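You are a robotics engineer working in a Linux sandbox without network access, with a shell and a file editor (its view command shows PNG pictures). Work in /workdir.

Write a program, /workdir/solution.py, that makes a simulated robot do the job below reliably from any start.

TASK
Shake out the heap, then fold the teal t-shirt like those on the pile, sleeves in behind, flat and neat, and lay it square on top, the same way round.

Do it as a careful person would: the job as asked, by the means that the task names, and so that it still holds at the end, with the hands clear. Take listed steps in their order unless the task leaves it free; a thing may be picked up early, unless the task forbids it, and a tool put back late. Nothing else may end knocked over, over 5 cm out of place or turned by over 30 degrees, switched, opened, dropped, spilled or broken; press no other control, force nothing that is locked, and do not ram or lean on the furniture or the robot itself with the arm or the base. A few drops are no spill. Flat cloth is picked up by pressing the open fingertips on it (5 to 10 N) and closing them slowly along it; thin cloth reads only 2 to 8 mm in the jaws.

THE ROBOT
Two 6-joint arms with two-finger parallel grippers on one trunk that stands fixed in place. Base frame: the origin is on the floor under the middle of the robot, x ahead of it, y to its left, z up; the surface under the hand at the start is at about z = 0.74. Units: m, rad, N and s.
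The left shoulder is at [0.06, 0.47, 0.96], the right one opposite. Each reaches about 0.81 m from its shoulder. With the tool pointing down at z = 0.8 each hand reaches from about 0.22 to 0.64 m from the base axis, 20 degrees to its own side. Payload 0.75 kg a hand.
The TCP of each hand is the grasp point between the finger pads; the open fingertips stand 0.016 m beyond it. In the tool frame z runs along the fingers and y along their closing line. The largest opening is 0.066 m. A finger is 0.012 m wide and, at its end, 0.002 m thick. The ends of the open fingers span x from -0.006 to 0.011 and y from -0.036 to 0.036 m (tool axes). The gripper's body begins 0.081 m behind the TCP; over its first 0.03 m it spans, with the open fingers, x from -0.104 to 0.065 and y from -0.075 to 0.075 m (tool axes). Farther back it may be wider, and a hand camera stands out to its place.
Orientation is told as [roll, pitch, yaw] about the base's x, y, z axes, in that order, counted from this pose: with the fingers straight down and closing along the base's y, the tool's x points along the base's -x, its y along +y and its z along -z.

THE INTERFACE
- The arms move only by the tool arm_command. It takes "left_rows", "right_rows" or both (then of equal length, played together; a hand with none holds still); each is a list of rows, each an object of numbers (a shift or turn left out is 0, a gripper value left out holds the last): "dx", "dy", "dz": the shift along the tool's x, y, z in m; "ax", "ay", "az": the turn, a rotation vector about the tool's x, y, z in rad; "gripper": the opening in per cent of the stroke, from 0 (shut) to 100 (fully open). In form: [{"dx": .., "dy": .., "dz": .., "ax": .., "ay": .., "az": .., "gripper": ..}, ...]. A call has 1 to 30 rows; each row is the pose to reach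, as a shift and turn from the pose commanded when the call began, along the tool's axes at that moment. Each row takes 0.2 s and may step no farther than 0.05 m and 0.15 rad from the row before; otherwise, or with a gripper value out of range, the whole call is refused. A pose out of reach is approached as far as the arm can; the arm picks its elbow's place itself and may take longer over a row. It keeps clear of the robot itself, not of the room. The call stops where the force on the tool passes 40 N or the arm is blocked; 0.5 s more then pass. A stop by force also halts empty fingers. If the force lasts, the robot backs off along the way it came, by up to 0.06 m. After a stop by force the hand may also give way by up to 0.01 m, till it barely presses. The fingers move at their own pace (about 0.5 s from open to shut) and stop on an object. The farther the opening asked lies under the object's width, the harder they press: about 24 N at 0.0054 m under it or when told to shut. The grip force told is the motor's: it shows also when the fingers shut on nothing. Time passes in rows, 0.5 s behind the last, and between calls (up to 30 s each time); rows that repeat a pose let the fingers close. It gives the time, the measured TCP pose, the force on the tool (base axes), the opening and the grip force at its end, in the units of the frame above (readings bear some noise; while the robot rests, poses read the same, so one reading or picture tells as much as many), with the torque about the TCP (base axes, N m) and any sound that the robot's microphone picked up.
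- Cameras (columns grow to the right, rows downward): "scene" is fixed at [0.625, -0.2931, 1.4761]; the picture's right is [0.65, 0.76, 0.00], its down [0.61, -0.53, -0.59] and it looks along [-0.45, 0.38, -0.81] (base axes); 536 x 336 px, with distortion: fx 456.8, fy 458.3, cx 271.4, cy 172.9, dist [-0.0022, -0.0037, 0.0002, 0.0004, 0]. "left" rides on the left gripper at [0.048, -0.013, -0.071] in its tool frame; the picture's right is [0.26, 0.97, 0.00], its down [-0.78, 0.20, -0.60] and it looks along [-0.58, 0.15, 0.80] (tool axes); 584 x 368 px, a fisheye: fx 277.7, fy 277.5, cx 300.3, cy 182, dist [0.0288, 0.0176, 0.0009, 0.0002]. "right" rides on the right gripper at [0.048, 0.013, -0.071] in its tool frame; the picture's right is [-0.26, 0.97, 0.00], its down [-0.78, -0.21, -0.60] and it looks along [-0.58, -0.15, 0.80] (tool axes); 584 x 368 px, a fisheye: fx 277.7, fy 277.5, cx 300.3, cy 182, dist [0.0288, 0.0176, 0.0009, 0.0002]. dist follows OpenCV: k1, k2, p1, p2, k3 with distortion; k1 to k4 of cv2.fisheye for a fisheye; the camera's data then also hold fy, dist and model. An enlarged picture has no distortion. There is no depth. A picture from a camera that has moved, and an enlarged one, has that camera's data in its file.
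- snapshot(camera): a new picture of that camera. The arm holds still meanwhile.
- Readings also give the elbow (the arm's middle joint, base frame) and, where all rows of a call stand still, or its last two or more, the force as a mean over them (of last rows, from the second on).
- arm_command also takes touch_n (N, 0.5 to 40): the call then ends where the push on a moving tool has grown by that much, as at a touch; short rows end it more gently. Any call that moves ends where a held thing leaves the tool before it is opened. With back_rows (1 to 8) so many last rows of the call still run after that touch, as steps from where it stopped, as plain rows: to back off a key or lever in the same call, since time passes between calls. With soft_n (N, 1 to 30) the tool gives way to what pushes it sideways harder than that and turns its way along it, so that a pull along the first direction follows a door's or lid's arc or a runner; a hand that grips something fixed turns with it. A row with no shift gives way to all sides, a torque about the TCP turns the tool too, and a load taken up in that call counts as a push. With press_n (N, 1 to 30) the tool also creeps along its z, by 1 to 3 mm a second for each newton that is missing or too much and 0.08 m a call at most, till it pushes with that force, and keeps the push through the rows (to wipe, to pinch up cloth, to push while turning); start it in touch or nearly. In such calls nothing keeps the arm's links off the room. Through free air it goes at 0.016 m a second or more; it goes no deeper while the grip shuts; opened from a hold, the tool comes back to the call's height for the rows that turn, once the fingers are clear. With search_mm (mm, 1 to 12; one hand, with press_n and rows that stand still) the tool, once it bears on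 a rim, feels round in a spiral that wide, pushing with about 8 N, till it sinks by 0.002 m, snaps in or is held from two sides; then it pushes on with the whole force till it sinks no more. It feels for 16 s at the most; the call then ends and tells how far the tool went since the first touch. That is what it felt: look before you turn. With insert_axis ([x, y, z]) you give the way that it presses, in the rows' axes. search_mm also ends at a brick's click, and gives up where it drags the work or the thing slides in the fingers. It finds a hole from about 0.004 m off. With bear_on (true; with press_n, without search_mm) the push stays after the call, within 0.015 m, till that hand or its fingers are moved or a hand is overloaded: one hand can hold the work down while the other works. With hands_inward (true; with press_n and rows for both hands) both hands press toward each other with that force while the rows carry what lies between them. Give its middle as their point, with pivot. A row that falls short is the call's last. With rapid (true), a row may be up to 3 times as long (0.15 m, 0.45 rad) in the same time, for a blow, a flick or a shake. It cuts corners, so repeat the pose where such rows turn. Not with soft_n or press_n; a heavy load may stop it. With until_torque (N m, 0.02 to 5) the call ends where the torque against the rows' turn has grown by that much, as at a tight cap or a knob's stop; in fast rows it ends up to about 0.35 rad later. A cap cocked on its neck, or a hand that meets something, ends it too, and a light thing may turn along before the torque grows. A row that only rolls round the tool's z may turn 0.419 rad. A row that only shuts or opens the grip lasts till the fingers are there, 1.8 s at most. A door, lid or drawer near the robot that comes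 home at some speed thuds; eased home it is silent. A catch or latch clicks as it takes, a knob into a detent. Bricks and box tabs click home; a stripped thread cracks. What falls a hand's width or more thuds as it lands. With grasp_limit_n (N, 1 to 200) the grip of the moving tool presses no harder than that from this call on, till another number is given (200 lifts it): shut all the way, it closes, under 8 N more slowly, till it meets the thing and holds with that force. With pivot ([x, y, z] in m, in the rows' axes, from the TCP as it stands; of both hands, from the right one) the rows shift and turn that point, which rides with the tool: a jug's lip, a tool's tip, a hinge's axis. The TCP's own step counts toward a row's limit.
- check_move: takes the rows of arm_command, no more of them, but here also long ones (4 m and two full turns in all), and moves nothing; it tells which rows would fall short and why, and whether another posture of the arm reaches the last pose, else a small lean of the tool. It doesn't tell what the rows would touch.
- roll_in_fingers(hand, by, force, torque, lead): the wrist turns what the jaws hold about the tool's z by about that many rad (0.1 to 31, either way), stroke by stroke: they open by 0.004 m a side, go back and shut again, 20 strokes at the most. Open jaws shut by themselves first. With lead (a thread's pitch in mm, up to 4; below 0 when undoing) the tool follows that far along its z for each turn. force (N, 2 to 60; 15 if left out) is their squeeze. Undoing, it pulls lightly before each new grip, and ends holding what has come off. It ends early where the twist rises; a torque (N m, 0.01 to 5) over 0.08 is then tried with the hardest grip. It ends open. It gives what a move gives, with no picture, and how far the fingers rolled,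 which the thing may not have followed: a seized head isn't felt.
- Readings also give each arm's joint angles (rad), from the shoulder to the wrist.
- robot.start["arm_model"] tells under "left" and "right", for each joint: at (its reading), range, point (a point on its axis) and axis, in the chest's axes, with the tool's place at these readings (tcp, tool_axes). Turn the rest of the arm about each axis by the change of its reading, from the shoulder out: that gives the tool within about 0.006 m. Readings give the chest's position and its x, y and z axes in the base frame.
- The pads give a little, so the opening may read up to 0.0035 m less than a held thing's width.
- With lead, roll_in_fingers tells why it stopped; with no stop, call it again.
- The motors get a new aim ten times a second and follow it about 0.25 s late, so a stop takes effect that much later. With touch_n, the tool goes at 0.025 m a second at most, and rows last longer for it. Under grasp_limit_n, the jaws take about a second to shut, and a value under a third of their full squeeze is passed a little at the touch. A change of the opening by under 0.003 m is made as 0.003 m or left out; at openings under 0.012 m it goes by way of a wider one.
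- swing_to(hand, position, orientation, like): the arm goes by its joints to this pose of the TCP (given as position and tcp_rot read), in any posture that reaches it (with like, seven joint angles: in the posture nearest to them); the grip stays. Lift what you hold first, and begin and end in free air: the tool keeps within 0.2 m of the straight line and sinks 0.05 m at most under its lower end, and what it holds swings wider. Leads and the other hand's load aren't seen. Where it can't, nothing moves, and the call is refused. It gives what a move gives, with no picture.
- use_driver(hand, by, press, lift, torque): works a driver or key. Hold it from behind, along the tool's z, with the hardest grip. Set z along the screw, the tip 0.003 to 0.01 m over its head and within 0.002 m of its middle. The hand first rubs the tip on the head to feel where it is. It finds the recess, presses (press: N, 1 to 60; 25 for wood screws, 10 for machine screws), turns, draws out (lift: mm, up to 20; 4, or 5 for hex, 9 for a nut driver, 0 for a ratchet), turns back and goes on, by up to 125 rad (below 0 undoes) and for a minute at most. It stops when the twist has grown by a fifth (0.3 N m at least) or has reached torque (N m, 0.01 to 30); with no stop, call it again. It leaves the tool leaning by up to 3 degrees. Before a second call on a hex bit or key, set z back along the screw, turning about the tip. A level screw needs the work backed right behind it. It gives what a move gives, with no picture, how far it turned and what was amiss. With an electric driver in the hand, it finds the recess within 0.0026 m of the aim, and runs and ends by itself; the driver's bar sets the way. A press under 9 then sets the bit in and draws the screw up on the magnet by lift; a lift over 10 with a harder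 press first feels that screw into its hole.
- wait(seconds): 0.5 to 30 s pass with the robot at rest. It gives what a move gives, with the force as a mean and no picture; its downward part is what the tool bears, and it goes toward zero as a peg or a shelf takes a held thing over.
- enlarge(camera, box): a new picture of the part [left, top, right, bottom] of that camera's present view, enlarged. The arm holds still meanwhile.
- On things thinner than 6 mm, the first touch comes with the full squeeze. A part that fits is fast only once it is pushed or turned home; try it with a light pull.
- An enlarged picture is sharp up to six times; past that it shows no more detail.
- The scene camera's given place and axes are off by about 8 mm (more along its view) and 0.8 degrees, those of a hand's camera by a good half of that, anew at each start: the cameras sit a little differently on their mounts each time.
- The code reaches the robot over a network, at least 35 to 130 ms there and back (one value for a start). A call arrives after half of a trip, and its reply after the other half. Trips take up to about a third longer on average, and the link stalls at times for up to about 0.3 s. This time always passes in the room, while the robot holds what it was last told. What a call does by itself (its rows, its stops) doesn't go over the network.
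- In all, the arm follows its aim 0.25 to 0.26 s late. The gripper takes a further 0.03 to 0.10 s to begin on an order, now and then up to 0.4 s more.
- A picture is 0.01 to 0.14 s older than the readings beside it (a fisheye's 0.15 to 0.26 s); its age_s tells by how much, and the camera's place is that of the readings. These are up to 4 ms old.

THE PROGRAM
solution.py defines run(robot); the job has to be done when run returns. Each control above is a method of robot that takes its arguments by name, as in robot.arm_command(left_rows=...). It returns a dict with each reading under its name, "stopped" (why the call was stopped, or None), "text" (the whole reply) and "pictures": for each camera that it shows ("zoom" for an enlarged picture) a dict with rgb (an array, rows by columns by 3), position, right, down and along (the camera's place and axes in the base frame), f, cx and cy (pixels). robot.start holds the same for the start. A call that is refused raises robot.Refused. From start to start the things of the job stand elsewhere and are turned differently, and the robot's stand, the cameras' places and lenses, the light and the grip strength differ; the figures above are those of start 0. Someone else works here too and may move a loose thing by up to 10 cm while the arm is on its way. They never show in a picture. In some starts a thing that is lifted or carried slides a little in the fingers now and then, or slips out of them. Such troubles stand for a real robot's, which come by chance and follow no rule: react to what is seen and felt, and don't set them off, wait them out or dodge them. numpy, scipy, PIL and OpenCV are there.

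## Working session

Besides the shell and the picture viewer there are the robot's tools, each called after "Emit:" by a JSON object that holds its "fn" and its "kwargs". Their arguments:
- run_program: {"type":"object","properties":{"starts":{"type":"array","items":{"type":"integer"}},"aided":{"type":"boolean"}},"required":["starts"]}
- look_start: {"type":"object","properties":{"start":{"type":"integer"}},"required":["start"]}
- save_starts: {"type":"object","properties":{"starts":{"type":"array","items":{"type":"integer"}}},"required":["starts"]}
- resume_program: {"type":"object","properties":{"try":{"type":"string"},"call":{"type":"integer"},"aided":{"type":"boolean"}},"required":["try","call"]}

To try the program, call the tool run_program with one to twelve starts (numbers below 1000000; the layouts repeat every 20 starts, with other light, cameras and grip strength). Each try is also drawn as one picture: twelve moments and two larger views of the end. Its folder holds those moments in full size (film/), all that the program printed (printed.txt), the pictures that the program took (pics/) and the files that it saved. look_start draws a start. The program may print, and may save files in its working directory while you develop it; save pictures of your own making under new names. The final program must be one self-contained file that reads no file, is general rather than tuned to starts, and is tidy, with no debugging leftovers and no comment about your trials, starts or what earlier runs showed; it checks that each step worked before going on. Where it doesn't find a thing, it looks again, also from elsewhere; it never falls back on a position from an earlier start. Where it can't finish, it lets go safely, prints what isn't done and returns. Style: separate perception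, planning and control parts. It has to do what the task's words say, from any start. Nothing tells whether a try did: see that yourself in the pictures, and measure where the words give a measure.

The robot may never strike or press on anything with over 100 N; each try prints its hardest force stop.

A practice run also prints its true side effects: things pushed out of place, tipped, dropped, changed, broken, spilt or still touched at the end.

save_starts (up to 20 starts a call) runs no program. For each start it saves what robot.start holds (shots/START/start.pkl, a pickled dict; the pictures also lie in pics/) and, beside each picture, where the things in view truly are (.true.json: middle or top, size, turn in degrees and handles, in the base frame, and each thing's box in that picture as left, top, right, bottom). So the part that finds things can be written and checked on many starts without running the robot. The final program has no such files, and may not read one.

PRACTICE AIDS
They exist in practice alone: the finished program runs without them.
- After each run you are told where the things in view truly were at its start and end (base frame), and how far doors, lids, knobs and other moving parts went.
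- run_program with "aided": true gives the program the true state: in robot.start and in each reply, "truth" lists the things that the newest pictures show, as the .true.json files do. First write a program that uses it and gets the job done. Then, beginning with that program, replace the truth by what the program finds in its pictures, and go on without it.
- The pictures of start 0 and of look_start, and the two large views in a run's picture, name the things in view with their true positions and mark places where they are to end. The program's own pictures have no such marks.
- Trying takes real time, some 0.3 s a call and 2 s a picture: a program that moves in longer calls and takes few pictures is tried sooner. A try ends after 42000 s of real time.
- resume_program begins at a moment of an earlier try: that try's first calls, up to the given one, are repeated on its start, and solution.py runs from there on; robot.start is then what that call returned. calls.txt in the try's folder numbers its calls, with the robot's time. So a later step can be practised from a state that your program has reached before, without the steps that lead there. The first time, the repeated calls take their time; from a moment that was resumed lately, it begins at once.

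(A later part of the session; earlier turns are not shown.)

```bash
cd /workdir && cat src/40_control.py src/45_hands.py
```

```text
# ======================================================================================
# Control
# ======================================================================================

FRICTION_LAG = np.array([0.0034, 0.0107, 0.0075, 0.002, 0.001, 0.006])
STROKE = 0.066


class Arm:
    """What is known of one arm: its calibration, its readings and its last command."""

    def __init__(self, hand):
        self.hand = hand
        self.linkage = LINKAGE[hand]
        self.offsets = np.zeros(6)  # true joint angles less the readings
        self.mount = np.zeros(6)  # turn and shift of the camera on its mount
        self.lag = np.zeros(6)  # how far the joints trail their aim
        self.joints = self.width = self.force = None
        self.command = None  # the commanded pose, in the terms of the readings
        self.sure = False  # whether the command is known rather than guessed
        self.goal = None  # the true pose that the command stands for

    def read(self, reply):
        self.joints = np.array(reply[self.hand + "_joint angles"])[Linkage.JOINTS]
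        self.width = reply[self.hand + "_width"]
        self.force = np.array(reply[self.hand + "_wrist_force"])

    def pose(self):
        return self.linkage.forward(self.joints + self.offsets)

    def tip(self):
        return self.pose()[0]

    def guess_command(self):
        self.command = self.linkage.forward(self.joints - self.linkage.sag(self.joints) + self.lag)
        self.goal = self.pose()

    def commands_for(self, poses):
        """Commands that take the true fingertips through the poses, allowing for sag and friction."""
        previous, commands = self.linkage.inverse(*self.goal), []
        for pose in poses:
            q = self.linkage.inverse(*pose)
            self.lag = np.clip(self.lag + q - previous, -FRICTION_LAG, FRICTION_LAG)
            previous = q
            commands.append(self.linkage.forward(q - self.offsets - self.linkage.sag(q) + self.lag))
        return commands


def step_between(a, b):
    """Shift of the TCP and turn from the pose a to the pose b, along the axes of a."""
    shift = b[0] - a[0] - TIP * (b[1][:, 2] - a[1][:, 2])
    return a[1].T @ shift, rot_vector(a[1].T @ b[1])


def row_between(a, b):
    return dict(zip(("dx", "dy", "dz", "ax", "ay", "az"), map(float, np.concatenate(step_between(a, b)))))


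def pose_between(a, b, share):
    return a[0] + share * (b[0] - a[0]), a[1] @ rot_about(share * step_between(a, b)[1])


def sample_paths(arms, paths, speed, turn_rate):
    """Poses, one a row, that lead the fingertips of the hands through their waypoints in step.

    A waypoint is (fingertip position, tool axes); axes of None keep those before.
    """
    fine = {}
    for hand, waypoints in paths.items():
        tip, axes = arms[hand].goal
        fine[hand] = [(tip, axes)]
        for next_tip, next_axes in waypoints:
            next_axes = axes if next_axes is None else next_axes
            turn = rot_vector(axes.T @ next_axes)
            for share in np.linspace(0, 1, 13 if len(waypoints) < 6 else 5)[1:]:
                point = tip + share * (next_tip - tip)
                fine[hand].append((point, LINKAGE[hand].lean_to_reach(point, axes @ rot_about(turn * share))))
            tip, axes = np.asarray(next_tip, float), next_axes
    cost = np.max([[max(np.linalg.norm(b[0] - a[0]) / speed,
                        np.linalg.norm(rot_vector(a[1].T @ b[1])) / turn_rate)
                    for a, b in zip(poses, poses[1:])] for poses in fine.values()], axis=0)
    clock = np.append(0, np.cumsum(cost + 1e-9))
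    count = max(1, int(np.ceil(clock[-1] / 0.2)))
    places = np.interp(np.arange(1, count + 1) / count * clock[-1], clock, np.arange(len(clock)))
    spans = np.minimum(places.astype(int), len(clock) - 2)
    return {hand: [pose_between(poses[i], poses[i + 1], place - i) for i, place in zip(spans, places)]
            for hand, poses in fine.items()}


class Body:
    """Moves the hands in true base coordinates."""

    def __init__(self, robot):
        self.robot = robot
        self.arms = {hand: Arm(hand) for hand in HANDS}
        self.read(robot.start)
        for arm in self.arms.values():
            arm.guess_command()

    def read(self, reply):
        for arm in self.arms.values():
            arm.read(reply)

    def send(self, rows, **options):
        """Plays rows; tells whether they ran to their end."""
        try:
            reply = self.robot.arm_command(**{hand + "_rows": r for hand, r in rows.items()}, **options)
        except self.robot.Refused as refusal:
            raise Trouble("a move was refused") from refusal
        self.read(reply)
        whole = not reply["stopped"] and "as far as the arm can" not in reply["text"]
        exact = whole and "press_n" not in options
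        for hand in rows:
            arm = self.arms[hand]
            if not (exact and arm.sure):
                arm.guess_command()
            arm.sure = exact and (arm.sure or arm.tip()[2] > TABLE_Z + 0.015)
        return whole

    def play(self, poses, opening=None, rapid=False):
        """Takes the hands through the poses, one a row; a step too long for a row is split."""
        waiting = {hand: self.arms[hand].commands_for(path) for hand, path in poses.items()}
        longest = np.array([0.049, 0.147]) * (3 if rapid else 1)
        while any(waiting.values()):
            rows = {hand: [] for hand in poses}
            origins = {hand: self.arms[hand].command for hand in poses}
            for _ in range(30):
                if not any(waiting.values()):
                    break
                parts = int(np.ceil(1e-6 + max(
                    np.max(np.linalg.norm(step_between(self.arms[hand].command, queue[0]), axis=1) / longest)
                    for hand, queue in waiting.items())))
                for hand, queue in waiting.items():
                    arm = self.arms[hand]
                    arm.command = queue.pop(0) if parts == 1 else pose_between(arm.command, queue[0], 1 / parts)
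                    rows[hand].append(row_between(origins[hand], arm.command))
            for hand in poses:
                self.arms[hand].goal = poses[hand][-1]
                if opening and hand in opening:
                    rows[hand][0]["gripper"] = 100 * opening[hand] / STROKE
            if not self.send(rows, **({"rapid": True} if rapid else {})):
                raise Trouble("an arm was stopped on its way")

    def move(self, paths, speed=0.2, opening=None, rest=0):
        """Leads the fingertips through waypoints, both hands in step, and rests for some rows."""
        rapid = speed > 0.22
        poses = sample_paths(self.arms, paths, speed, 1.9 if rapid else 0.64)
        self.play({hand: path + [path[-1]] * rest for hand, path in poses.items()}, opening, rapid)

    def travel(self, goals, opening=None, rest=0):
        """Brisk move of empty hands, each by its joints to one pose, never lower than its ends."""
        paths = {}
        for hand, (tip, axes) in goals.items():
            linkage, start = LINKAGE[hand], self.arms[hand].goal
            ends = linkage.inverse(*start), linkage.inverse(tip, linkage.lean_to_reach(tip, axes))
            paths[hand] = [linkage.forward(q) for q in np.linspace(*ends, 9)[1:]]
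            for point, _ in paths[hand]:
                point[2] = max(point[2], min(tip[2], start[0][2]))
        self.move(paths, 0.5, opening, rest)

    def grip(self, hands, width, **options):
        self.send({hand: [{"gripper": 100 * width / STROKE}] for hand in hands}, **options)

    def play_gripping(self, poses, widths):
        """Takes the hands through a few close poses, one a row, each with its own opening."""
        rows = {}
        for hand, path in poses.items():
            arm = self.arms[hand]
            path = [(tip, arm.linkage.lean_to_reach(tip, axes)) for tip, axes in path]
            commands = arm.commands_for(path)
            rows[hand] = [dict(row_between(arm.command, command), gripper=100 * width / STROKE)
                          for command, width in zip(commands, widths)]
            arm.command, arm.goal = commands[-1], path[-1]
        self.send(rows)

    def bend_elbows(self):
        """Swings back an arm whose elbow has passed through the straight."""
        for hand, arm in self.arms.items():
            if arm.joints[2] < 0.35:
                tip, axes = parked(hand)
                with contextlib.suppress(self.robot.Refused):
                    self.read(self.robot.swing_to(
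                        hand=hand, position=(tip + TIP * UP).tolist(), orientation=[0.0, 0.0, 0.0],
                        like=np.insert(arm.linkage.inverse(tip, axes), 2, 0.0).tolist()))
                arm.sure = False
                arm.guess_command()

    def picture(self, hand, box=None):
        arm = self.arms[hand]
        if box:
            view = View(hand, arm.joints, self.robot.enlarge(camera=hand, box=box)["pictures"]["zoom"])
        else:
            view = View(hand, arm.joints, self.robot.snapshot(camera=hand)["pictures"][hand])
        view.place(arm.offsets, arm.mount)
        return view


class Eyes:
    """Takes the pictures and keeps track of the pile."""

    POSTURES = np.array([
        [0.70, 0.32, 0.86, 0.10, 1.87, 0.66], [0.23, -0.34, 1.33, 0.37, 1.85, 1.88],
        [0.72, 0.50, 1.16, -0.44, 1.21, 2.50], [0.48, 0.62, 1.00, 0.69, 1.43, -0.11],
        [0.95, 0.30, 1.50, -0.46, 0.90, -0.78], [0.57, 0.27, 1.32, 0.00, 1.30, -2.31],
        [0.34, -0.09, 1.80, -0.38, 0.92, -2.00], [0.10, 0.00, 1.40, 0.00, 1.60, -0.60]])
    OVERLOOK = {"left": np.array([0.475, -0.158, 0.866, 0.736, 1.536, 2.192]),
                "right": np.array([0.672, -0.209, 0.859, 0.451, 1.609, 2.305])}

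    def __init__(self, body):
        self.body, self.clear, self.pile = body, {}, None

    def calibrate(self):
        """Finds how the arms and their cameras truly stand, from views of the table; tells if that worked."""
        body, views = self.body, []
        body.travel({hand: parked(hand) for hand in HANDS})
        for hand in HANDS:
            own = []
            for joints in [self.OVERLOOK[hand], *self.POSTURES]:
                body.travel({hand: LINKAGE[hand].forward(joints)}, rest=3)
                own.append(body.picture(hand))
            body.travel({hand: parked(hand)})
            self.clear[hand] = clear_of_fingers(own)
            for view in own:
                view.clear = self.clear[hand]
            views += own
        errors, agreeing = calibrate(views)
        for hand, arm in body.arms.items():
            arm.offsets, arm.mount = errors[hand]
            arm.goal = arm.pose()
        return agreeing > 0.6

    def overlook(self, swing=0.0):
        """Both hands rise for a view of the whole table."""
        self.body.travel({hand: LINKAGE[hand].forward(self.OVERLOOK[hand] + [swing, 0, 0, 0, 0, 0]) for hand in HANDS},
                         {hand: STROKE for hand in HANDS}, rest=2)
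        views = [self.body.picture(hand) for hand in HANDS]
        for view in views:
            view.clear = self.clear[view.hand]
        return views

    def close_up(self, views, outline, height, pile=None):
        """Enlarged views of what lies within the outline, and the cloth that they show."""
        low, high = outline.min(0) - 0.025, outline.max(0) + 0.025
        corners = np.array([above((x, y), height) for x in (low[0], high[0]) for y in (low[1], high[1])])
        enlarged = [self.body.picture(view.hand, view.box_around(corners)) for view in views]
        for close, wide in zip(enlarged, views):
            close.share_clear(wide)
        return enlarged, find_cloth(enlarged, Grid((low[0], high[0]), (low[1], high[1]), 0.001), height, pile)

    def look(self, height=0.004):
        """Close views of the shirt and the cloth in them; looks from elsewhere if it doesn't show."""
        for swing in (0.0, 0.25, -0.25):
            views = self.overlook(swing)
            self.pile = find_pile(views, self.pile) or self.pile
            rough = self.pile and find_cloth(views, TABLE, height, self.pile)
            if rough:
                views, cloth = self.close_up(views, rough.outline, height, self.pile)
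                if cloth:
                    return views, cloth
        raise Trouble("the shirt or the pile is not to be seen")

    def sees_shirt_on_table(self):
        cloth = find_cloth(self.overlook(), TABLE, 0.015, self.pile)
        return bool(cloth) and self.pile.clearance(cloth.centre) > 0.07

    def look_at_packet(self, collar_way):
        """The folded shirt as it lies on the table."""
        return Packet(*self.look(0.02), collar_way, 0.02)

    def look_at_pile(self):
        """The shirt as it lies on the pile."""
        height = self.pile.height + 0.022
        for swing in (0.0, 0.25, -0.25):
            views, cloth = self.close_up(self.overlook(swing), self.pile.corners(0.05), height)
            if cloth:
                return Packet(views, cloth, self.pile.axes[0], height)
        raise Trouble("the pile is not to be seen")


class Hands:
    """Handles cloth."""

    SQUEEZE, PRESS = 25, 8.0  # N
    OPENING = 0.033  # before a pinch
    EMPTY, THIN, LAYERS = 0.0007, 0.0052, 0.0043  # jaw widths: on nothing, at most on one tip, at least on a folded side

    def __init__(self, body):
        self.body = body

    def empty(self, hands):
        return [hand for hand in hands if self.body.arms[hand].width < self.EMPTY]

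    def check_held(self, hands):
        if self.empty(hands):
            raise Trouble("the cloth is not in the fingers")

    def touch_down(self, grips, thickness):
        """Lowers the fingertips at their (point, axes) till each bears on the cloth with some newtons."""
        gives = {hand: LINKAGE[hand].give(point) for hand, (point, _) in grips.items()}
        heights = {hand: thickness - 5 * give for hand, give in gives.items()}
        for _ in range(4):
            self.body.move({hand: [(above(grips[hand][0], height), grips[hand][1])] for hand, height in heights.items()}, 0.15)
            missing = {hand: self.PRESS - self.body.arms[hand].force[2] for hand in heights}
            heights = {hand: height - min(0.001 + missing[hand] * gives[hand], 0.009)
                       for hand, height in heights.items() if missing[hand] > 3.5}
            if not heights:
                return

    def pinch(self, grips, middle, thickness=0.003):
        """Presses the open fingertips on the cloth and shuts them slowly; a hand that misses tries again, wider."""
        for wider in (0.0, 0.01, 0.017):
            self.body.travel({hand: (above(point, 0.055 + thickness), axes) for hand, (point, axes) in grips.items()},
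                             {hand: self.OPENING + wider for hand in grips})
            self.touch_down(grips, thickness)
            self.body.grip(grips, 0.0, grasp_limit_n=self.SQUEEZE)
            grips = {hand: (grips[hand][0] + 0.008 * unit(middle - grips[hand][0]), grips[hand][1])
                     for hand in self.empty(grips)}
            if not grips:
                return
        raise Trouble("the cloth could not be pinched")

    def open_on_table(self, hands):
        """Undoes a pinch: the fingertips open along the table and smooth out the pleat."""
        poses = {hand: self.body.arms[hand].goal for hand in hands}
        self.body.play_gripping({hand: [(tip - 0.0011 * UP * (row % 2), axes) for row in range(1, 5)]
                                 for hand, (tip, axes) in poses.items()}, np.linspace(0.01, self.OPENING + 0.003, 4))
        self.body.move({hand: [(above(tip, 0.08), axes)] for hand, (tip, axes) in poses.items()})

    def set_down(self, grips):
        self.touch_down(grips, 0.002)
        self.open_on_table(grips)

    def shake(self, hands, stroke, times):
        poses = {}
        for hand in hands:
            tip, axes = self.body.arms[hand].goal
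            poses[hand] = [(tip - UP * drop, LINKAGE[hand].lean_to_reach(tip - UP * drop, axes))
                           for drop in [stroke, stroke, 0, 0] * times]
        self.body.play(poses, rapid=True)

    def stretch(self, most):
        """Draws the hands apart till the cloth between them is taut; gives their distance."""
        arms = self.body.arms
        apart = unit((arms["left"].goal[0] - arms["right"].goal[0]) * [1, 1, 0])
        self.body.play({hand: [(arm.goal[0] + 0.008 * OUTER[hand] * apart, arm.goal[1])] * 2
                        for hand, arm in arms.items()})
        self.body.send({hand: [row_between(arm.command, (arm.command[0] + OUTER[hand] * apart * way, arm.command[1]))
                               for way in np.linspace(0, most / 2, 5)[1:]] for hand, arm in arms.items()}, touch_n=4)
        for arm in arms.values():
            arm.guess_command()
        self.check_held(HANDS)
        return float(np.linalg.norm(arms["left"].tip() - arms["right"].tip()))

    def take_tip(self, points, middle):
        """The right hand pinches the first of the points where the cloth is thin, else the last."""
        for point in points:
            self.pinch({"right": (point, pinch_pose("right", point, outward("right", point))[1])}, middle, 0.005)
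            if self.body.arms["right"].width < self.THIN or point is points[-1]:
                return
            self.open_on_table(["right"])

    def hang_out(self):
        """The right hand lifts what it holds, shakes it and draws it out long; gives where it lets go."""
        def pose(x, y, height):
            return above((x, y), height), tool_axes(outward("right", (x, y)))

        start, end = self.body.arms["right"].goal[0][:2], np.array([0.42, -0.505])
        self.body.move({"right": [pose(*(start + [0.42, -0.1]) / 2, 0.3), pose(0.42, -0.1, 0.66)]}, 0.4)
        self.shake(["right"], 0.1, 2)
        self.check_held(["right"])
        self.body.move({"right": [pose(0.42, 0.0, 0.56), pose(0.42, -0.28, 0.23), pose(0.42, -0.5, 0.025)]}, 0.3)
        self.set_down({"right": (end, pose(*end, 0)[1])})
        return end

    def take(self, lay, middle):
        self.pinch({hand: (point, lay.grips[hand][1]) for hand, point in lay.points.items()}, middle)

    def lay_out(self, lay):
        """Both hands lift what they hold, stretch and shake it and lay it out."""
        def follow(waypoints, speed, rest=0):
            self.body.move({hand: [poses[hand] for poses in waypoints] for hand in HANDS}, speed, rest=rest)

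        lay.span = min(lay.span, 0.42 if lay.hold == "ends" else 0.23)
        follow(lay.lift(), 0.35, rest=1)
        lay.span = min(self.stretch(min(SPANS[lay.hold] - lay.span - 0.008, 0.1)) - 0.005, SPANS[lay.hold])
        self.shake(HANDS, 0.07, 1 if lay.hold == "hem" else 2)
        follow(lay.descent(), 0.3)
        self.check_held(HANDS)
        self.set_down(lay.landing())

    def lead(self, strokes, middle):
        self.pinch({stroke.hand: (stroke.start, stroke.axes[0]) for stroke in strokes}, middle)
        self.body.move({stroke.hand: stroke.over() for stroke in strokes}, 0.15, rest=1)
        self.check_held([stroke.hand for stroke in strokes])

    def pull(self, strokes, middle):
        self.lead(strokes, middle)
        self.set_down({stroke.hand: (stroke.end, stroke.axes[1]) for stroke in strokes})

    def roll(self, stroke, middle):
        hand = stroke.hand
        self.lead([stroke], middle)
        self.body.move({hand: stroke.off()}, 0.08, {hand: 0.025})
        self.body.travel({hand: (above((0.4, 0.3 * OUTER[hand]), 0.21), tool_axes(0.0))})

    def halve(self, halving, middle):
        self.body.travel({hand: path[0] for hand, path in halving.approach().items()})
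        self.pinch(halving.grips(), middle, 0.011)
        self.body.move(halving.up(), 0.15, rest=1)
        self.body.move(halving.over(), 0.15, rest=1)
        self.check_held(HANDS)
        self.body.move(halving.off(), 0.08, {hand: 0.025 for hand in HANDS})
        self.body.travel({hand: path[0] for hand, path in halving.away().items()})

    def clamp(self, carry):
        """Slides the lower fingers under the folded shirt's sides and shuts the jaws; tells if all layers are in."""
        wide, arms = carry.OPENING, self.body.arms
        self.body.travel({hand: carry.jaws(hand, 0.052, 0.07, wide) for hand in HANDS}, {hand: wide for hand in HANDS})
        beside = {hand: carry.jaws(hand, 0.052, 0.0, wide) for hand in HANDS}
        self.touch_down({hand: (tip[:2], axes) for hand, (tip, axes) in beside.items()}, 0.018)
        levels = {hand: arms[hand].goal[0][2] - tip[2] + LINKAGE[hand].give(tip[:2]) * max(0, arms[hand].force[2] - 3.5)
                  for hand, (tip, _) in beside.items()}
        self.body.move({hand: [carry.jaws(hand, short, levels[hand], wide) for short in (0.05, 0.018)] for hand in HANDS}, 0.1)
        widths = [0.045, 0.036, 0.028, 0.02, 0.012, 0.0]
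        self.body.play_gripping({hand: carry.closing(hand, levels[hand], widths) for hand in HANDS}, widths)
        if max(arm.width for arm in arms.values()) > 0.01:
            self.body.grip(HANDS, 0.0)
        return all(self.LAYERS < arm.width < 0.015 for arm in arms.values())

    def unclamp(self):
        self.body.move({hand: withdrawal(*arm.goal) for hand, arm in self.body.arms.items()}, 0.08,
                       {hand: 0.035 for hand in HANDS})

    def carry(self, carry):
        self.body.move(carry.lift(), 0.15)
        self.body.move(carry.across(), 0.15, rest=3)
        self.check_held(HANDS)
        self.body.move(carry.descent(), 0.1, rest=1)
        self.unclamp()

    def pat(self, pats):
        self.body.travel({"left": pats[0][0], "right": parked("right")}, {"left": 0.026})
        for (last, _), (over, pressing) in zip(pats[:1] + pats, pats):
            self.body.move({"left": [last, over, pressing]})
        self.body.move({"left": [over]})

    def take_off(self, packet):
        """The left hand lifts the shirt straight off the pile and lets it down on the table."""
        grip = pinch_pose("left", packet.origin, outward("left", packet.origin))
        if grip is None:
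            raise Trouble("the pile is out of reach")
        self.pinch({"left": (packet.origin, grip[1])}, packet.origin, packet.height)
        self.body.move({"left": [(above(packet.origin, 0.5), None)]}, 0.15)
        far, end = np.array([0.4, -0.16]), np.array([0.42, -0.03])
        axes = tool_axes(outward("left", end))
        self.body.move({"left": [(above(far, 0.42), axes), (above(far, 0.2), axes), (above(end, 0.06), axes)]})
        self.body.move({"left": [(above(end, height), axes) for height in (0.05, 0.2)]}, 0.1, {"left": STROKE})

    def push(self, push):
        """Pushes in short steps, with the fingertips kept just over the table."""
        hand, arm, level = push.hand, self.body.arms[push.hand], push.HEIGHT + 0.004
        self.body.travel({hand: push.pose(0.0, 0.14)}, {hand: STROKE})
        for share in [0.0, *np.linspace(0, 1, 2 + int(np.linalg.norm(push.end - push.start) / 0.03))]:
            self.body.move({hand: [push.pose(share, level)]}, 0.07 if share else 0.15)
            level -= np.clip(arm.tip()[2] - TABLE_Z - push.HEIGHT, -0.008, 0.012)
        back = -0.02 / np.linalg.norm(push.end - push.start)
        self.body.move({hand: [push.pose(1 + back, 0.02), push.pose(1 + 2 * back, 0.14)]})

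    def let_go(self):
        """Lowers whatever is held to the table, opens the fingers and lifts them clear."""
        arms = self.body.arms
        for arm in arms.values():
            arm.guess_command()
        holding = [hand for hand, arm in arms.items() if self.EMPTY < arm.width < 0.02 and arm.tip()[2] > TABLE_Z + 0.12]
        if holding:
            middle = np.mean([arms[hand].tip() for hand in holding], 0)
            shift = above((0.45, -0.12), 0.1) - middle
            with contextlib.suppress(Trouble):
                if len(holding) == 1:
                    self.body.travel({hand: parked(hand) for hand in HANDS if hand not in holding})
                self.body.move({hand: [(arms[hand].tip() + shift, None)] for hand in holding})
        with contextlib.suppress(Trouble):
            self.body.grip(HANDS, 0.04)
            self.body.bend_elbows()
            self.body.move({hand: [(arm.tip() + 0.08 * UP, None)] for hand, arm in arms.items()})
```

```bash
cd /workdir && cat src/20_shirt.py
```

```text
# ======================================================================================
# Perception: the pile and the shirt
# ======================================================================================

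TABLE = Grid((0.15, 0.95), (-0.68, 0.56), 0.002)
SIDES = (1, -1)  # left and right of a heading


class Frame:
    """A place on the table with a heading. Its coordinates run ahead and to the left."""

    def __init__(self, origin, angle):
        self.origin, self.angle = np.array(origin, float), float(wrap(angle))
        self.axes = np.array([direction(angle), normal(direction(angle))])

    def world(self, local):
        return self.origin + np.asarray(local, float) @ self.axes

    def local(self, world):
        return (np.asarray(world, float) - self.origin) @ self.axes.T


class Block(Frame):
    """A folded shirt or a pile of them, heading the way of its collar."""

    def __init__(self, origin, angle, length, width, height=0.0):
        super().__init__(origin, angle)
        self.length, self.width, self.height = length, width, height

    def corners(self, margin=0.0):
        half = np.array([self.length, self.width]) / 2 + margin
        return self.world(half * [[1, 1], [1, -1], [-1, -1], [-1, 1]])

    def placed(self, origin, turn=0.0):
        return Block(origin, self.angle + turn, self.length, self.width, self.height)

    def clearance(self, points):
        """How far the points lie outside the edges; negative inside."""
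        beyond = np.abs(self.local(points)) - np.array([self.length, self.width]) / 2
        return np.linalg.norm(np.maximum(beyond, 0), axis=-1) + np.minimum(beyond.max(-1), 0)


def resample(polyline, step):
    run = np.append(0, np.cumsum(np.linalg.norm(np.diff(polyline, axis=0), axis=1)))
    return np.stack([np.interp(np.arange(0, run[-1], step), run, column) for column in polyline.T], 1)


def teal_cells(views, grid, height):
    """The cells that are teal in every view that sees them, on a level above the table."""
    teal, seen = np.ones(grid.shape, bool), np.zeros(grid.shape, bool)
    for view in views:
        colours, detail = view.plan(grid, height)
        teal &= is_teal(cv2.GaussianBlur(colours, (0, 0), 1)) | (detail <= 0)
        seen |= detail > 0
    return teal & seen


def regions(grid, cells, smallest=0.008):
    """The connected regions of some size, with their holes filled, the largest first."""
    solid = grid.morph(ndimage.binary_fill_holes(grid.morph(cells, cv2.MORPH_CLOSE, 0.002)), cv2.MORPH_OPEN, 0.005)
    labels, count = ndimage.label(solid)
    found = [labels == label for label in range(1, count + 1)]
    return sorted((region for region in found if grid.area(region) > smallest), key=lambda r: -r.sum())


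class Cloth:
    """A region of teal cloth with its outline, which runs anticlockwise, and its print."""

    STEP = 0.002

    def __init__(self, grid, region, teal):
        self.grid, self.region = grid, region
        self.area, self.centre = grid.area(region), grid.xy[region].mean(0)
        rough = ndimage.gaussian_filter1d(grid.outline(region), 0.002 / grid.step, axis=0, mode="wrap")
        if cv2.contourArea(rough.astype(np.float32), oriented=True) < 0:
            rough = rough[::-1]
        self.outline = resample(np.vstack([rough, rough[:1]]), self.STEP)
        self.depth = grid.step * (ndimage.distance_transform_edt(region) - ndimage.distance_transform_edt(~region))
        self.printed = grid.xy[grid.morph(~teal & (self.depth > 0.006), cv2.MORPH_OPEN, 0.003)]
        self.print_area = len(self.printed) * grid.step ** 2

    def extreme(self, way):
        return self.outline[np.argmax(self.outline @ way)]

    def farthest_from(self, point):
        return self.outline[np.argmax(np.linalg.norm(self.outline - point, axis=1))]

    def edge_grip(self, point, inside=0.013, onward=0.0):
        """A place to pinch just inside the outline, so far on from where it passes nearest to the point."""
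        index = np.argmin(np.linalg.norm(self.outline - point, axis=1)) + round(onward / self.STEP)
        return self.inset(self.outline[index % len(self.outline)], inside)

    def fit(self, pattern, start):
        """The frame near the start in which the pattern follows the outline best."""
        values = least_squares(lambda v: self.gaps(Frame(v[:2], v[2]), pattern), [*start.origin, start.angle],
                               loss="cauchy", f_scale=0.008, x_scale=[1, 1, 5], max_nfev=25).x
        return Frame(values[:2], values[2])

    def gaps(self, frame, points):
        return self.grid.sample(self.depth, frame.world(points))

    def tips(self):
        """The corners that stand out of the outline, the sharpest first."""
        disc = self.grid.disc(0.035).astype(np.float32)
        cover = cv2.filter2D(self.region.astype(np.float32), -1, disc / disc.sum(), borderType=cv2.BORDER_CONSTANT)
        share = self.grid.sample(cover, self.outline)
        found = np.flatnonzero((share == ndimage.minimum_filter1d(share, 41, mode="wrap")) & (share < 0.44))
        return self.outline[found[np.argsort(share[found])]]

    def covers(self, polygon):
        """The share of the polygon that lies under the cloth."""
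        within = self.grid.area(self.region & self.grid.fill(polygon))
        return within / cv2.contourArea(polygon.astype(np.float32))

    def inset(self, point, distance):
        """The point moved from the outline into the cloth around it."""
        cells = self.grid.xy[self.region]
        near = cells[np.linalg.norm(cells - point, axis=1) < 0.04]
        return point + distance * unit(near.mean(0) - point)

    def as_block(self, collar_way):
        """The rectangle that the outline follows, heading as near to collar_way as it can."""
        centre, _, degrees = cv2.minAreaRect(self.outline.astype(np.float32) * 1000)
        angle = heading(collar_way) + wrap(np.radians(degrees) - heading(collar_way), np.pi / 2)
        start = [*np.array(centre) / 1000, angle, *np.ptp(Frame((0, 0), angle).local(self.outline), axis=0)]
        fit = least_squares(lambda v: Block(v[:2], *v[2:]).clearance(self.outline), start,
                            loss="cauchy", f_scale=0.005).x
        peaks = Frame(fit[:2], fit[2]).local(self.outline)[:, 0].max() - fit[3] / 2
        return Block(fit[:2] + direction(fit[2]) * peaks / 2, fit[2], fit[3] + peaks, fit[4])

    def edges(self, frame, start, end):
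        """How far to the left of the frame's axis its two edges lie between two places along it."""
        ahead, left = frame.local(self.grid.xy[self.region]).T
        slices = [left[np.abs(ahead - place) < 0.003] for place in np.linspace(start, end, 5)]
        slices = [part for part in slices if len(part)] or [np.zeros(1)]
        return {side: side * float(np.median([np.max(side * part) for part in slices])) for side in SIDES}


def height_of(views, point):
    """The height above the table at which two views agree on the markings about the point."""
    grid = Grid(point[0] + np.array([-0.05, 0.05]), point[1] + np.array([-0.05, 0.05]), 0.002)
    heights = np.arange(0.0, 0.13, 0.002)
    return float(heights[np.argmax([
        cv2.matchTemplate(*(view.plan(grid, height)[0] for view in views[:2]), cv2.TM_CCOEFF_NORMED)[0, 0]
        for height in heights])])


def find_pile(views, known=None):
    """The pile of folded shirts where it lies free, else None; with known, the one like it."""
    teal = teal_cells(views, TABLE, 0.03)
    found = []
    for region in regions(TABLE, teal, 0.02):
        cloth = Cloth(TABLE, region, teal)
        if cloth.print_area < 0.0008:
            continue
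        pile = cloth.as_block(cloth.centre - cloth.printed.mean(0))
        misfit = np.percentile(np.abs(pile.clearance(cloth.outline)), 70)
        if known is None and misfit < 0.01:
            pile.height = height_of(views, cloth.printed.mean(0))
            found.append((misfit, pile))
        elif misfit < 0.01 and max(abs(pile.length - known.length), abs(pile.width - known.width)) < 0.015:
            found.append((np.linalg.norm(pile.origin - known.origin), known.placed(pile.origin, pile.angle - known.angle)))
    score, pile = min(found, key=lambda item: item[0], default=(np.inf, None))
    return pile if score < 0.15 else None


def find_cloth(views, grid, height, pile=None):
    """The largest region of teal cloth, beside the pile if that is given, or None."""
    teal = teal_cells(views, grid, height)
    found = regions(grid, teal & ~grid.fill(pile.corners(0.015)) if pile else teal)
    return Cloth(grid, found[0], teal) if found else None


# The flat shirt, from the middle between the collar's peaks: ahead is where the collar points.
NECKLINE = np.array([[-0.008, 0.0], [-0.007, 0.025], [-0.003, 0.044], [0.0, 0.052], [-0.016, 0.064]])
SHOULDER = np.array([[-0.016, 0.064], [-0.046, 0.132]])
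ARMHOLE = np.array([[-0.052, 0.132], [-0.085, 0.128], [-0.122, 0.131], [-0.157, 0.142]])
BACK_COLLAR = np.array([[-0.022, 0.0], [-0.021, 0.025], [-0.017, 0.045]])
FRONT_COLLAR = np.array([[-0.062, 0.0], [-0.058, 0.022], [-0.047, 0.042], [-0.03, 0.055]])
SIDE = np.array([[-0.22, 0.158], [-0.42, 0.155]])
HEM = np.array([[-0.43, 0.0], [-0.43, 0.135]])
CUFF = np.array([[-0.113, 0.234], [-0.191, 0.181]])
SLEEVE = np.vstack([[-0.075, 0.175], CUFF, [-0.175, 0.165]])
CHEST = np.array([-0.16, 0.0])


def on_side(part, side):
    return np.asarray(part) * [1, side]


def both_sides(part, step):
    return np.vstack([resample(on_side(part, side), step) for side in SIDES])


class Stitching:
    """How much each spot of the cloth looks like a seam, for each way that it may run."""

    WAYS = 12

    def __init__(self, views, cloth, height=0.005):
        self.grid = cloth.grid
        inner = (cloth.depth > 0.003).astype(np.float32)
        rows, columns = self.grid.step * np.mgrid[-22:23, -22:23]
        strength = np.zeros((self.WAYS, *self.grid.shape), np.float32)
        for view in views:
            colours, detail = view.plan(self.grid, height)
            valid = inner * cv2.erode((is_teal(colours) & (detail > 0)).astype(np.uint8), np.ones((5, 5), np.uint8))
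            if valid.sum() < 1000:
                continue
            shade = np.log(colours[..., 1:].sum(-1, dtype=np.float32) + 8)
            mean = cv2.GaussianBlur(shade * valid, (0, 0), 2.5) / (cv2.GaussianBlur(valid, (0, 0), 2.5) + 1e-3)
            relief = np.clip(shade - mean, -0.05, 0.05) * valid
            waves = []
            for way in map(direction, np.arange(self.WAYS) * np.pi / self.WAYS):
                along, across = rows * way[0] + columns * way[1], columns * way[0] - rows * way[1]
                kernel = np.exp(-(along / 0.011) ** 2 - (across / 0.006) ** 2 + 2j * np.pi * across / 0.0055)
                waves.append(np.hypot(*(cv2.filter2D(relief, -1, part) for part in (kernel.real, kernel.imag))))
            strength = np.maximum(strength, waves / np.median(np.array(waves)[:, valid > 0]))
        self.seam = np.array([cv2.dilate(np.clip((s - 3) / 3, 0, 1), self.grid.disc(0.005)) for s in strength])

    def along(self, curves):
        """The share of each curve (its points along the last axis but one) that follows a seam."""
        steps = np.gradient(curves, axis=-2)
        ways = np.round(np.arctan2(steps[..., 1], steps[..., 0]) * self.WAYS / np.pi).astype(int) % self.WAYS
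        cells = np.clip(np.round(self.grid.cells(curves)).astype(int), 0, np.array(self.grid.shape) - 1)
        return self.seam[ways, cells[..., 0], cells[..., 1]].mean(-1)


def fit_pattern(pattern, pieces):
    """Lays the pattern on each piece: a function that carries other points along, turns, misfits."""
    model, data = pattern @ [1, 1j], pieces @ [1, 1j]
    middle, middles = model.mean(), data.mean(1, keepdims=True)
    turns = np.exp(1j * np.angle((data - middles) @ np.conj(model - middle)))[:, None]

    def carry(points):
        moved = middles + turns * (points @ [1, 1j] - middle)
        return np.stack([moved.real, moved.imag], -1)

    return carry, np.angle(turns[:, 0]), np.sqrt(np.mean(np.sum((carry(pattern) - pieces) ** 2, -1), 1))


class Yoke(Frame):
    """The stretch of the outline that looks most like the collar between both shoulders."""

    def __init__(self, cloth, stitching):
        outline, count = cloth.outline, len(cloth.outline)
        half = resample(np.vstack([NECKLINE, SHOULDER[1:]]), cloth.STEP)

        def fit(indices):
            pattern = half[np.abs(indices)] * np.stack([np.ones(len(indices)), np.sign(indices)], 1)
            return fit_pattern(pattern, outline[(np.arange(count)[:, None] + indices) % count])

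        carry, angles, misfit = fit(np.arange(-40, 41))
        back, front = (np.mean([stitching.along(carry(resample(on_side(collar, side), 0.004))) for side in SIDES], 0)
                       for collar in (BACK_COLLAR, FRONT_COLLAR))
        terms = {"neck": np.clip(1.5 - misfit / 0.004, -1, 1), "collar": np.maximum(back, front)}
        for side in SIDES:
            carry_side, side_angles, side_misfit = fit(side * np.arange(34, len(half)))
            armhole = resample(on_side(ARMHOLE, side), 0.004)
            terms["armhole", side] = np.max([stitching.along(carry_side(armhole + [0, shift] + np.outer(
                armhole[:, 0] - armhole[0, 0], [0, slant]))) for shift in (-0.016, -0.008, 0, 0.008)
                for slant in (-0.3, -0.15, 0, 0.15, 0.3)], 0)
            terms["shoulder", side] = -np.clip((wrap(side_angles - angles) / 0.7) ** 2
                                               + (side_misfit / 0.008) ** 2, 0, 0.7)
        scores = sum(terms.values())
        best = int(np.argmax(scores))
        super().__init__(carry(np.zeros((1, 2)))[best, 0], angles[best])
        self.score, self.terms = float(scores[best]), {name: values[best] for name, values in terms.items()}
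        self.front_collar, self.back_collar = front[best], back[best]
        self.shoulders = [cloth.edge_grip(outline[(best + side * 68) % count]) for side in SIDES]


class Flat(Frame):
    """The flat shirt's pattern laid over the cloth, and how well each of its edges is met."""

    PARTS = {"shoulders": np.vstack([NECKLINE, SHOULDER[1:]]), "sides": SIDE, "hem": HEM}

    def __init__(self, cloth, stitching, headings):
        parts = {name: both_sides(part, 0.01) for name, part in self.PARTS.items()}
        pattern = np.vstack(list(parts.values()))

        def seams(frame):
            return np.mean([max(stitching.along(frame.world(resample(on_side(ARMHOLE, side), 0.004) + [0, shift]))
                                for shift in (-0.016, -0.008, 0, 0.008, 0.016)) for side in SIDES])

        fits = [cloth.fit(pattern, Frame(cloth.centre + 0.21 * direction(angle), angle)) for angle in headings]
        best = max(fits, key=lambda f: np.mean(1 / (1 + (cloth.gaps(f, pattern) / 0.01) ** 2)) + 0.3 * seams(f))
        super().__init__(best.origin, best.angle)
        self.met = {name: float(np.mean(np.abs(cloth.gaps(best, points)) < 0.015)) for name, points in parts.items()}
        self.seams = float(seams(best))
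        corners = [cloth.extreme(self.axes.T @ [-1, side]) for side in SIDES]
        self.hem_width = float(np.linalg.norm(corners[0] - corners[1]))
        self.hem = [corner + self.axes.T @ [0.012, -0.015 * side] for corner, side in zip(corners, SIDES)]
        self.shoulders = [cloth.edge_grip(self.world([-0.04, 0.124 * side])) for side in SIDES]


def find_hem(cloth, stitching):
    """The two corners with a straight, stitched edge of the hem's length between them, or None."""
    def likeness(corners):
        line, across = np.linspace(*corners, 50)[5:-5], normal(unit(corners[1] - corners[0]))
        straight = np.mean(np.abs(cloth.grid.sample(cloth.depth, line)) < 0.02)
        stitched = max(stitching.along(line + shift * across) for shift in np.arange(-0.018, 0.019, 0.004))
        return straight + stitched - ((np.linalg.norm(corners[1] - corners[0]) - 0.3) / 0.08) ** 2

    best = max(itertools.combinations(cloth.tips(), 2), key=likeness, default=None)
    return [cloth.edge_grip(corner, 0.016) for corner in best] if best and likeness(best) > 0.55 else None


def follow_side(cloth, frame, side):
    """The flat shirt's frame as its unfolded side now shows it."""
    return cloth.fit(np.vstack([resample(on_side(part, side), 0.01) for part in Flat.PARTS.values()]), frame)


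def follow_collar(cloth, frame):
    """The flat shirt's frame, turned about the hem to where the peaks of the collar now lie."""
    pattern = both_sides(NECKLINE, 0.004)
    fits = [cloth.fit(pattern, Frame(frame.world([0, shift]), frame.angle)) for shift in np.linspace(-0.03, 0.03, 7)]
    ahead, left = min(fits, key=lambda fit: np.abs(cloth.gaps(fit, pattern)).mean()).local(cloth.outline).T
    neck = np.mean([cloth.outline[np.argmax(np.where(np.abs(left - 0.052 * side) < 0.018, ahead, -1))]
                    for side in SIDES], 0)
    if np.linalg.norm(neck - frame.origin) > 0.06:
        raise Trouble("the shirt has shifted")
    return Frame(neck, heading(neck - frame.world(HEM[0])))


class Shirt:
    """What one look tells of the unfolded shirt; laid_to is where its collar was laid to point, if it was."""

    def __init__(self, views, cloth, laid_to=None):
        stitching = Stitching(views, cloth)
        as_laid = laid_to is not None and cloth.area > 0.092
        self.cloth, self.yoke, self.hem_corners = cloth, Yoke(cloth, stitching), find_hem(cloth, stitching)
        self.flat = Flat(cloth, stitching, [laid_to] if as_laid else np.arange(12) * np.pi / 6)
        self.lies_flat = as_laid or (cloth.area > 0.105 and self.flat.met["sides"] > 0.7 and self.flat.seams > 0.3)
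        self.shows_hem = self.lies_flat and 0.19 < self.flat.hem_width < 0.33
        self.shows_yoke = cloth.area > 0.055 and self.yoke.score > 1.75
        self.frame = self.flat if self.lies_flat else self.yoke
        on_chest = np.sum(np.linalg.norm(cloth.printed - self.frame.world(CHEST), axis=1) < 0.07)
        self.face_up = on_chest * cloth.grid.step ** 2 > 0.0012 or (
            not self.lies_flat and self.yoke.front_collar > self.yoke.back_collar)

    def hem_is_straight(self):
        return self.shows_hem and self.flat.hem_width > 0.255 and min(self.flat.met["hem"], self.flat.met["sides"]) > 0.85

    def is_smooth(self, edges=0.85, shoulders=0.7):
        """Whether it lies face down with its collar out, its edges in place and no sleeve on its back."""
        met, yoke = self.flat.met, self.yoke
        flipped = any(self.sleeve_out(side) < 0.03 and yoke.terms["armhole", side] < 0.4 for side in SIDES)
        return (self.shows_hem and not self.face_up and self.flat.hem_width > 0.245 and not flipped
                and self.shows_yoke and np.linalg.norm(yoke.origin - self.flat.origin) < 0.035
                and min(met["sides"], met["hem"]) > edges and met["shoulders"] > shoulders)

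    def sleeve_out(self, side):
        """The share of the sleeve's place that it fills."""
        return self.cloth.covers(self.flat.world(on_side(SLEEVE, side)))


def creased_area(view, cloth, height):
    """How much of the cloth, away from its edges, lies in the narrow shadows of creases."""
    grid, colours = cloth.grid, view.plan(cloth.grid, height)[0]
    plain, well_inside = (grid.morph(is_teal(colours), cv2.MORPH_ERODE, margin) for margin in (0.004, 0.006))
    shade = plain * cv2.GaussianBlur(np.log(colours[..., 1:].sum(-1, dtype=np.float32) + 8), (0, 0), 1.5)
    shadow = cv2.morphologyEx(shade, cv2.MORPH_BLACKHAT, grid.disc(0.008))
    return grid.area(well_inside & (cloth.depth > 0.014) & (shadow > 0.15))


class Packet(Block):
    """The folded shirt as it shows from above, its edges at the given height."""

    def __init__(self, views, cloth, collar_way, height):
        block = cloth.as_block(collar_way)
        super().__init__(block.origin, block.angle, block.length, block.width, height)
        self.cloth = cloth
        self.fill = cloth.area / (self.length * self.width)
        self.creases = np.mean([creased_area(view, cloth, height) for view in views])
        self.sticks_out = float(self.clearance(cloth.outline).max())
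        self.print_offset = abs(self.local(cloth.printed.mean(0))[1]) if cloth.print_area > 0.001 else np.inf
        collar = resample(np.vstack([on_side(FRONT_COLLAR, -1)[:0:-1], FRONT_COLLAR]), 0.004)
        places = np.mgrid[-0.02:0.021:0.004, -0.04:0.041:0.004].reshape(2, -1).T + [self.length / 2, 0]
        seams = Stitching(views, cloth, height - 0.008).along(self.world(collar + places[:, None]))
        self.collar = float(seams.max())
        self.collar_offset = abs(places[seams > self.collar - 0.03, 1].mean())

    def overhang(self, pile):
        """How far its edges lie from those of the pile, at the most."""
        return float(np.abs(pile.local(self.corners()) - pile.local(pile.corners(0.003))).max())

    def faults(self, pile, slack, stacked=False):
        """How it differs from the shirts of the pile by more than is neat; slack widens each limit."""
        longer, wider = self.length - pile.length - 0.01, self.width - pile.width - 0.007
        found = {
            "it is not of the pile's size": max(abs(longer), abs(wider)) > 0.017 + slack,
            "it is not smooth": self.creases > 0.00025 + 0.03 * slack,
            "it is not square": self.fill < 0.92 - 4 * slack,
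            "a part of it sticks out": self.sticks_out > 0.012 + slack / 2,
            "its collar does not show on top": self.collar < 0.3 - 10 * slack,
            "its front is off the middle": max(self.collar_offset, self.print_offset) > 0.018 + slack,
            "it does not lie square on the pile": stacked and self.overhang(pile) > 0.018 + slack}
        return [fault for fault, holds in found.items() if holds]
```

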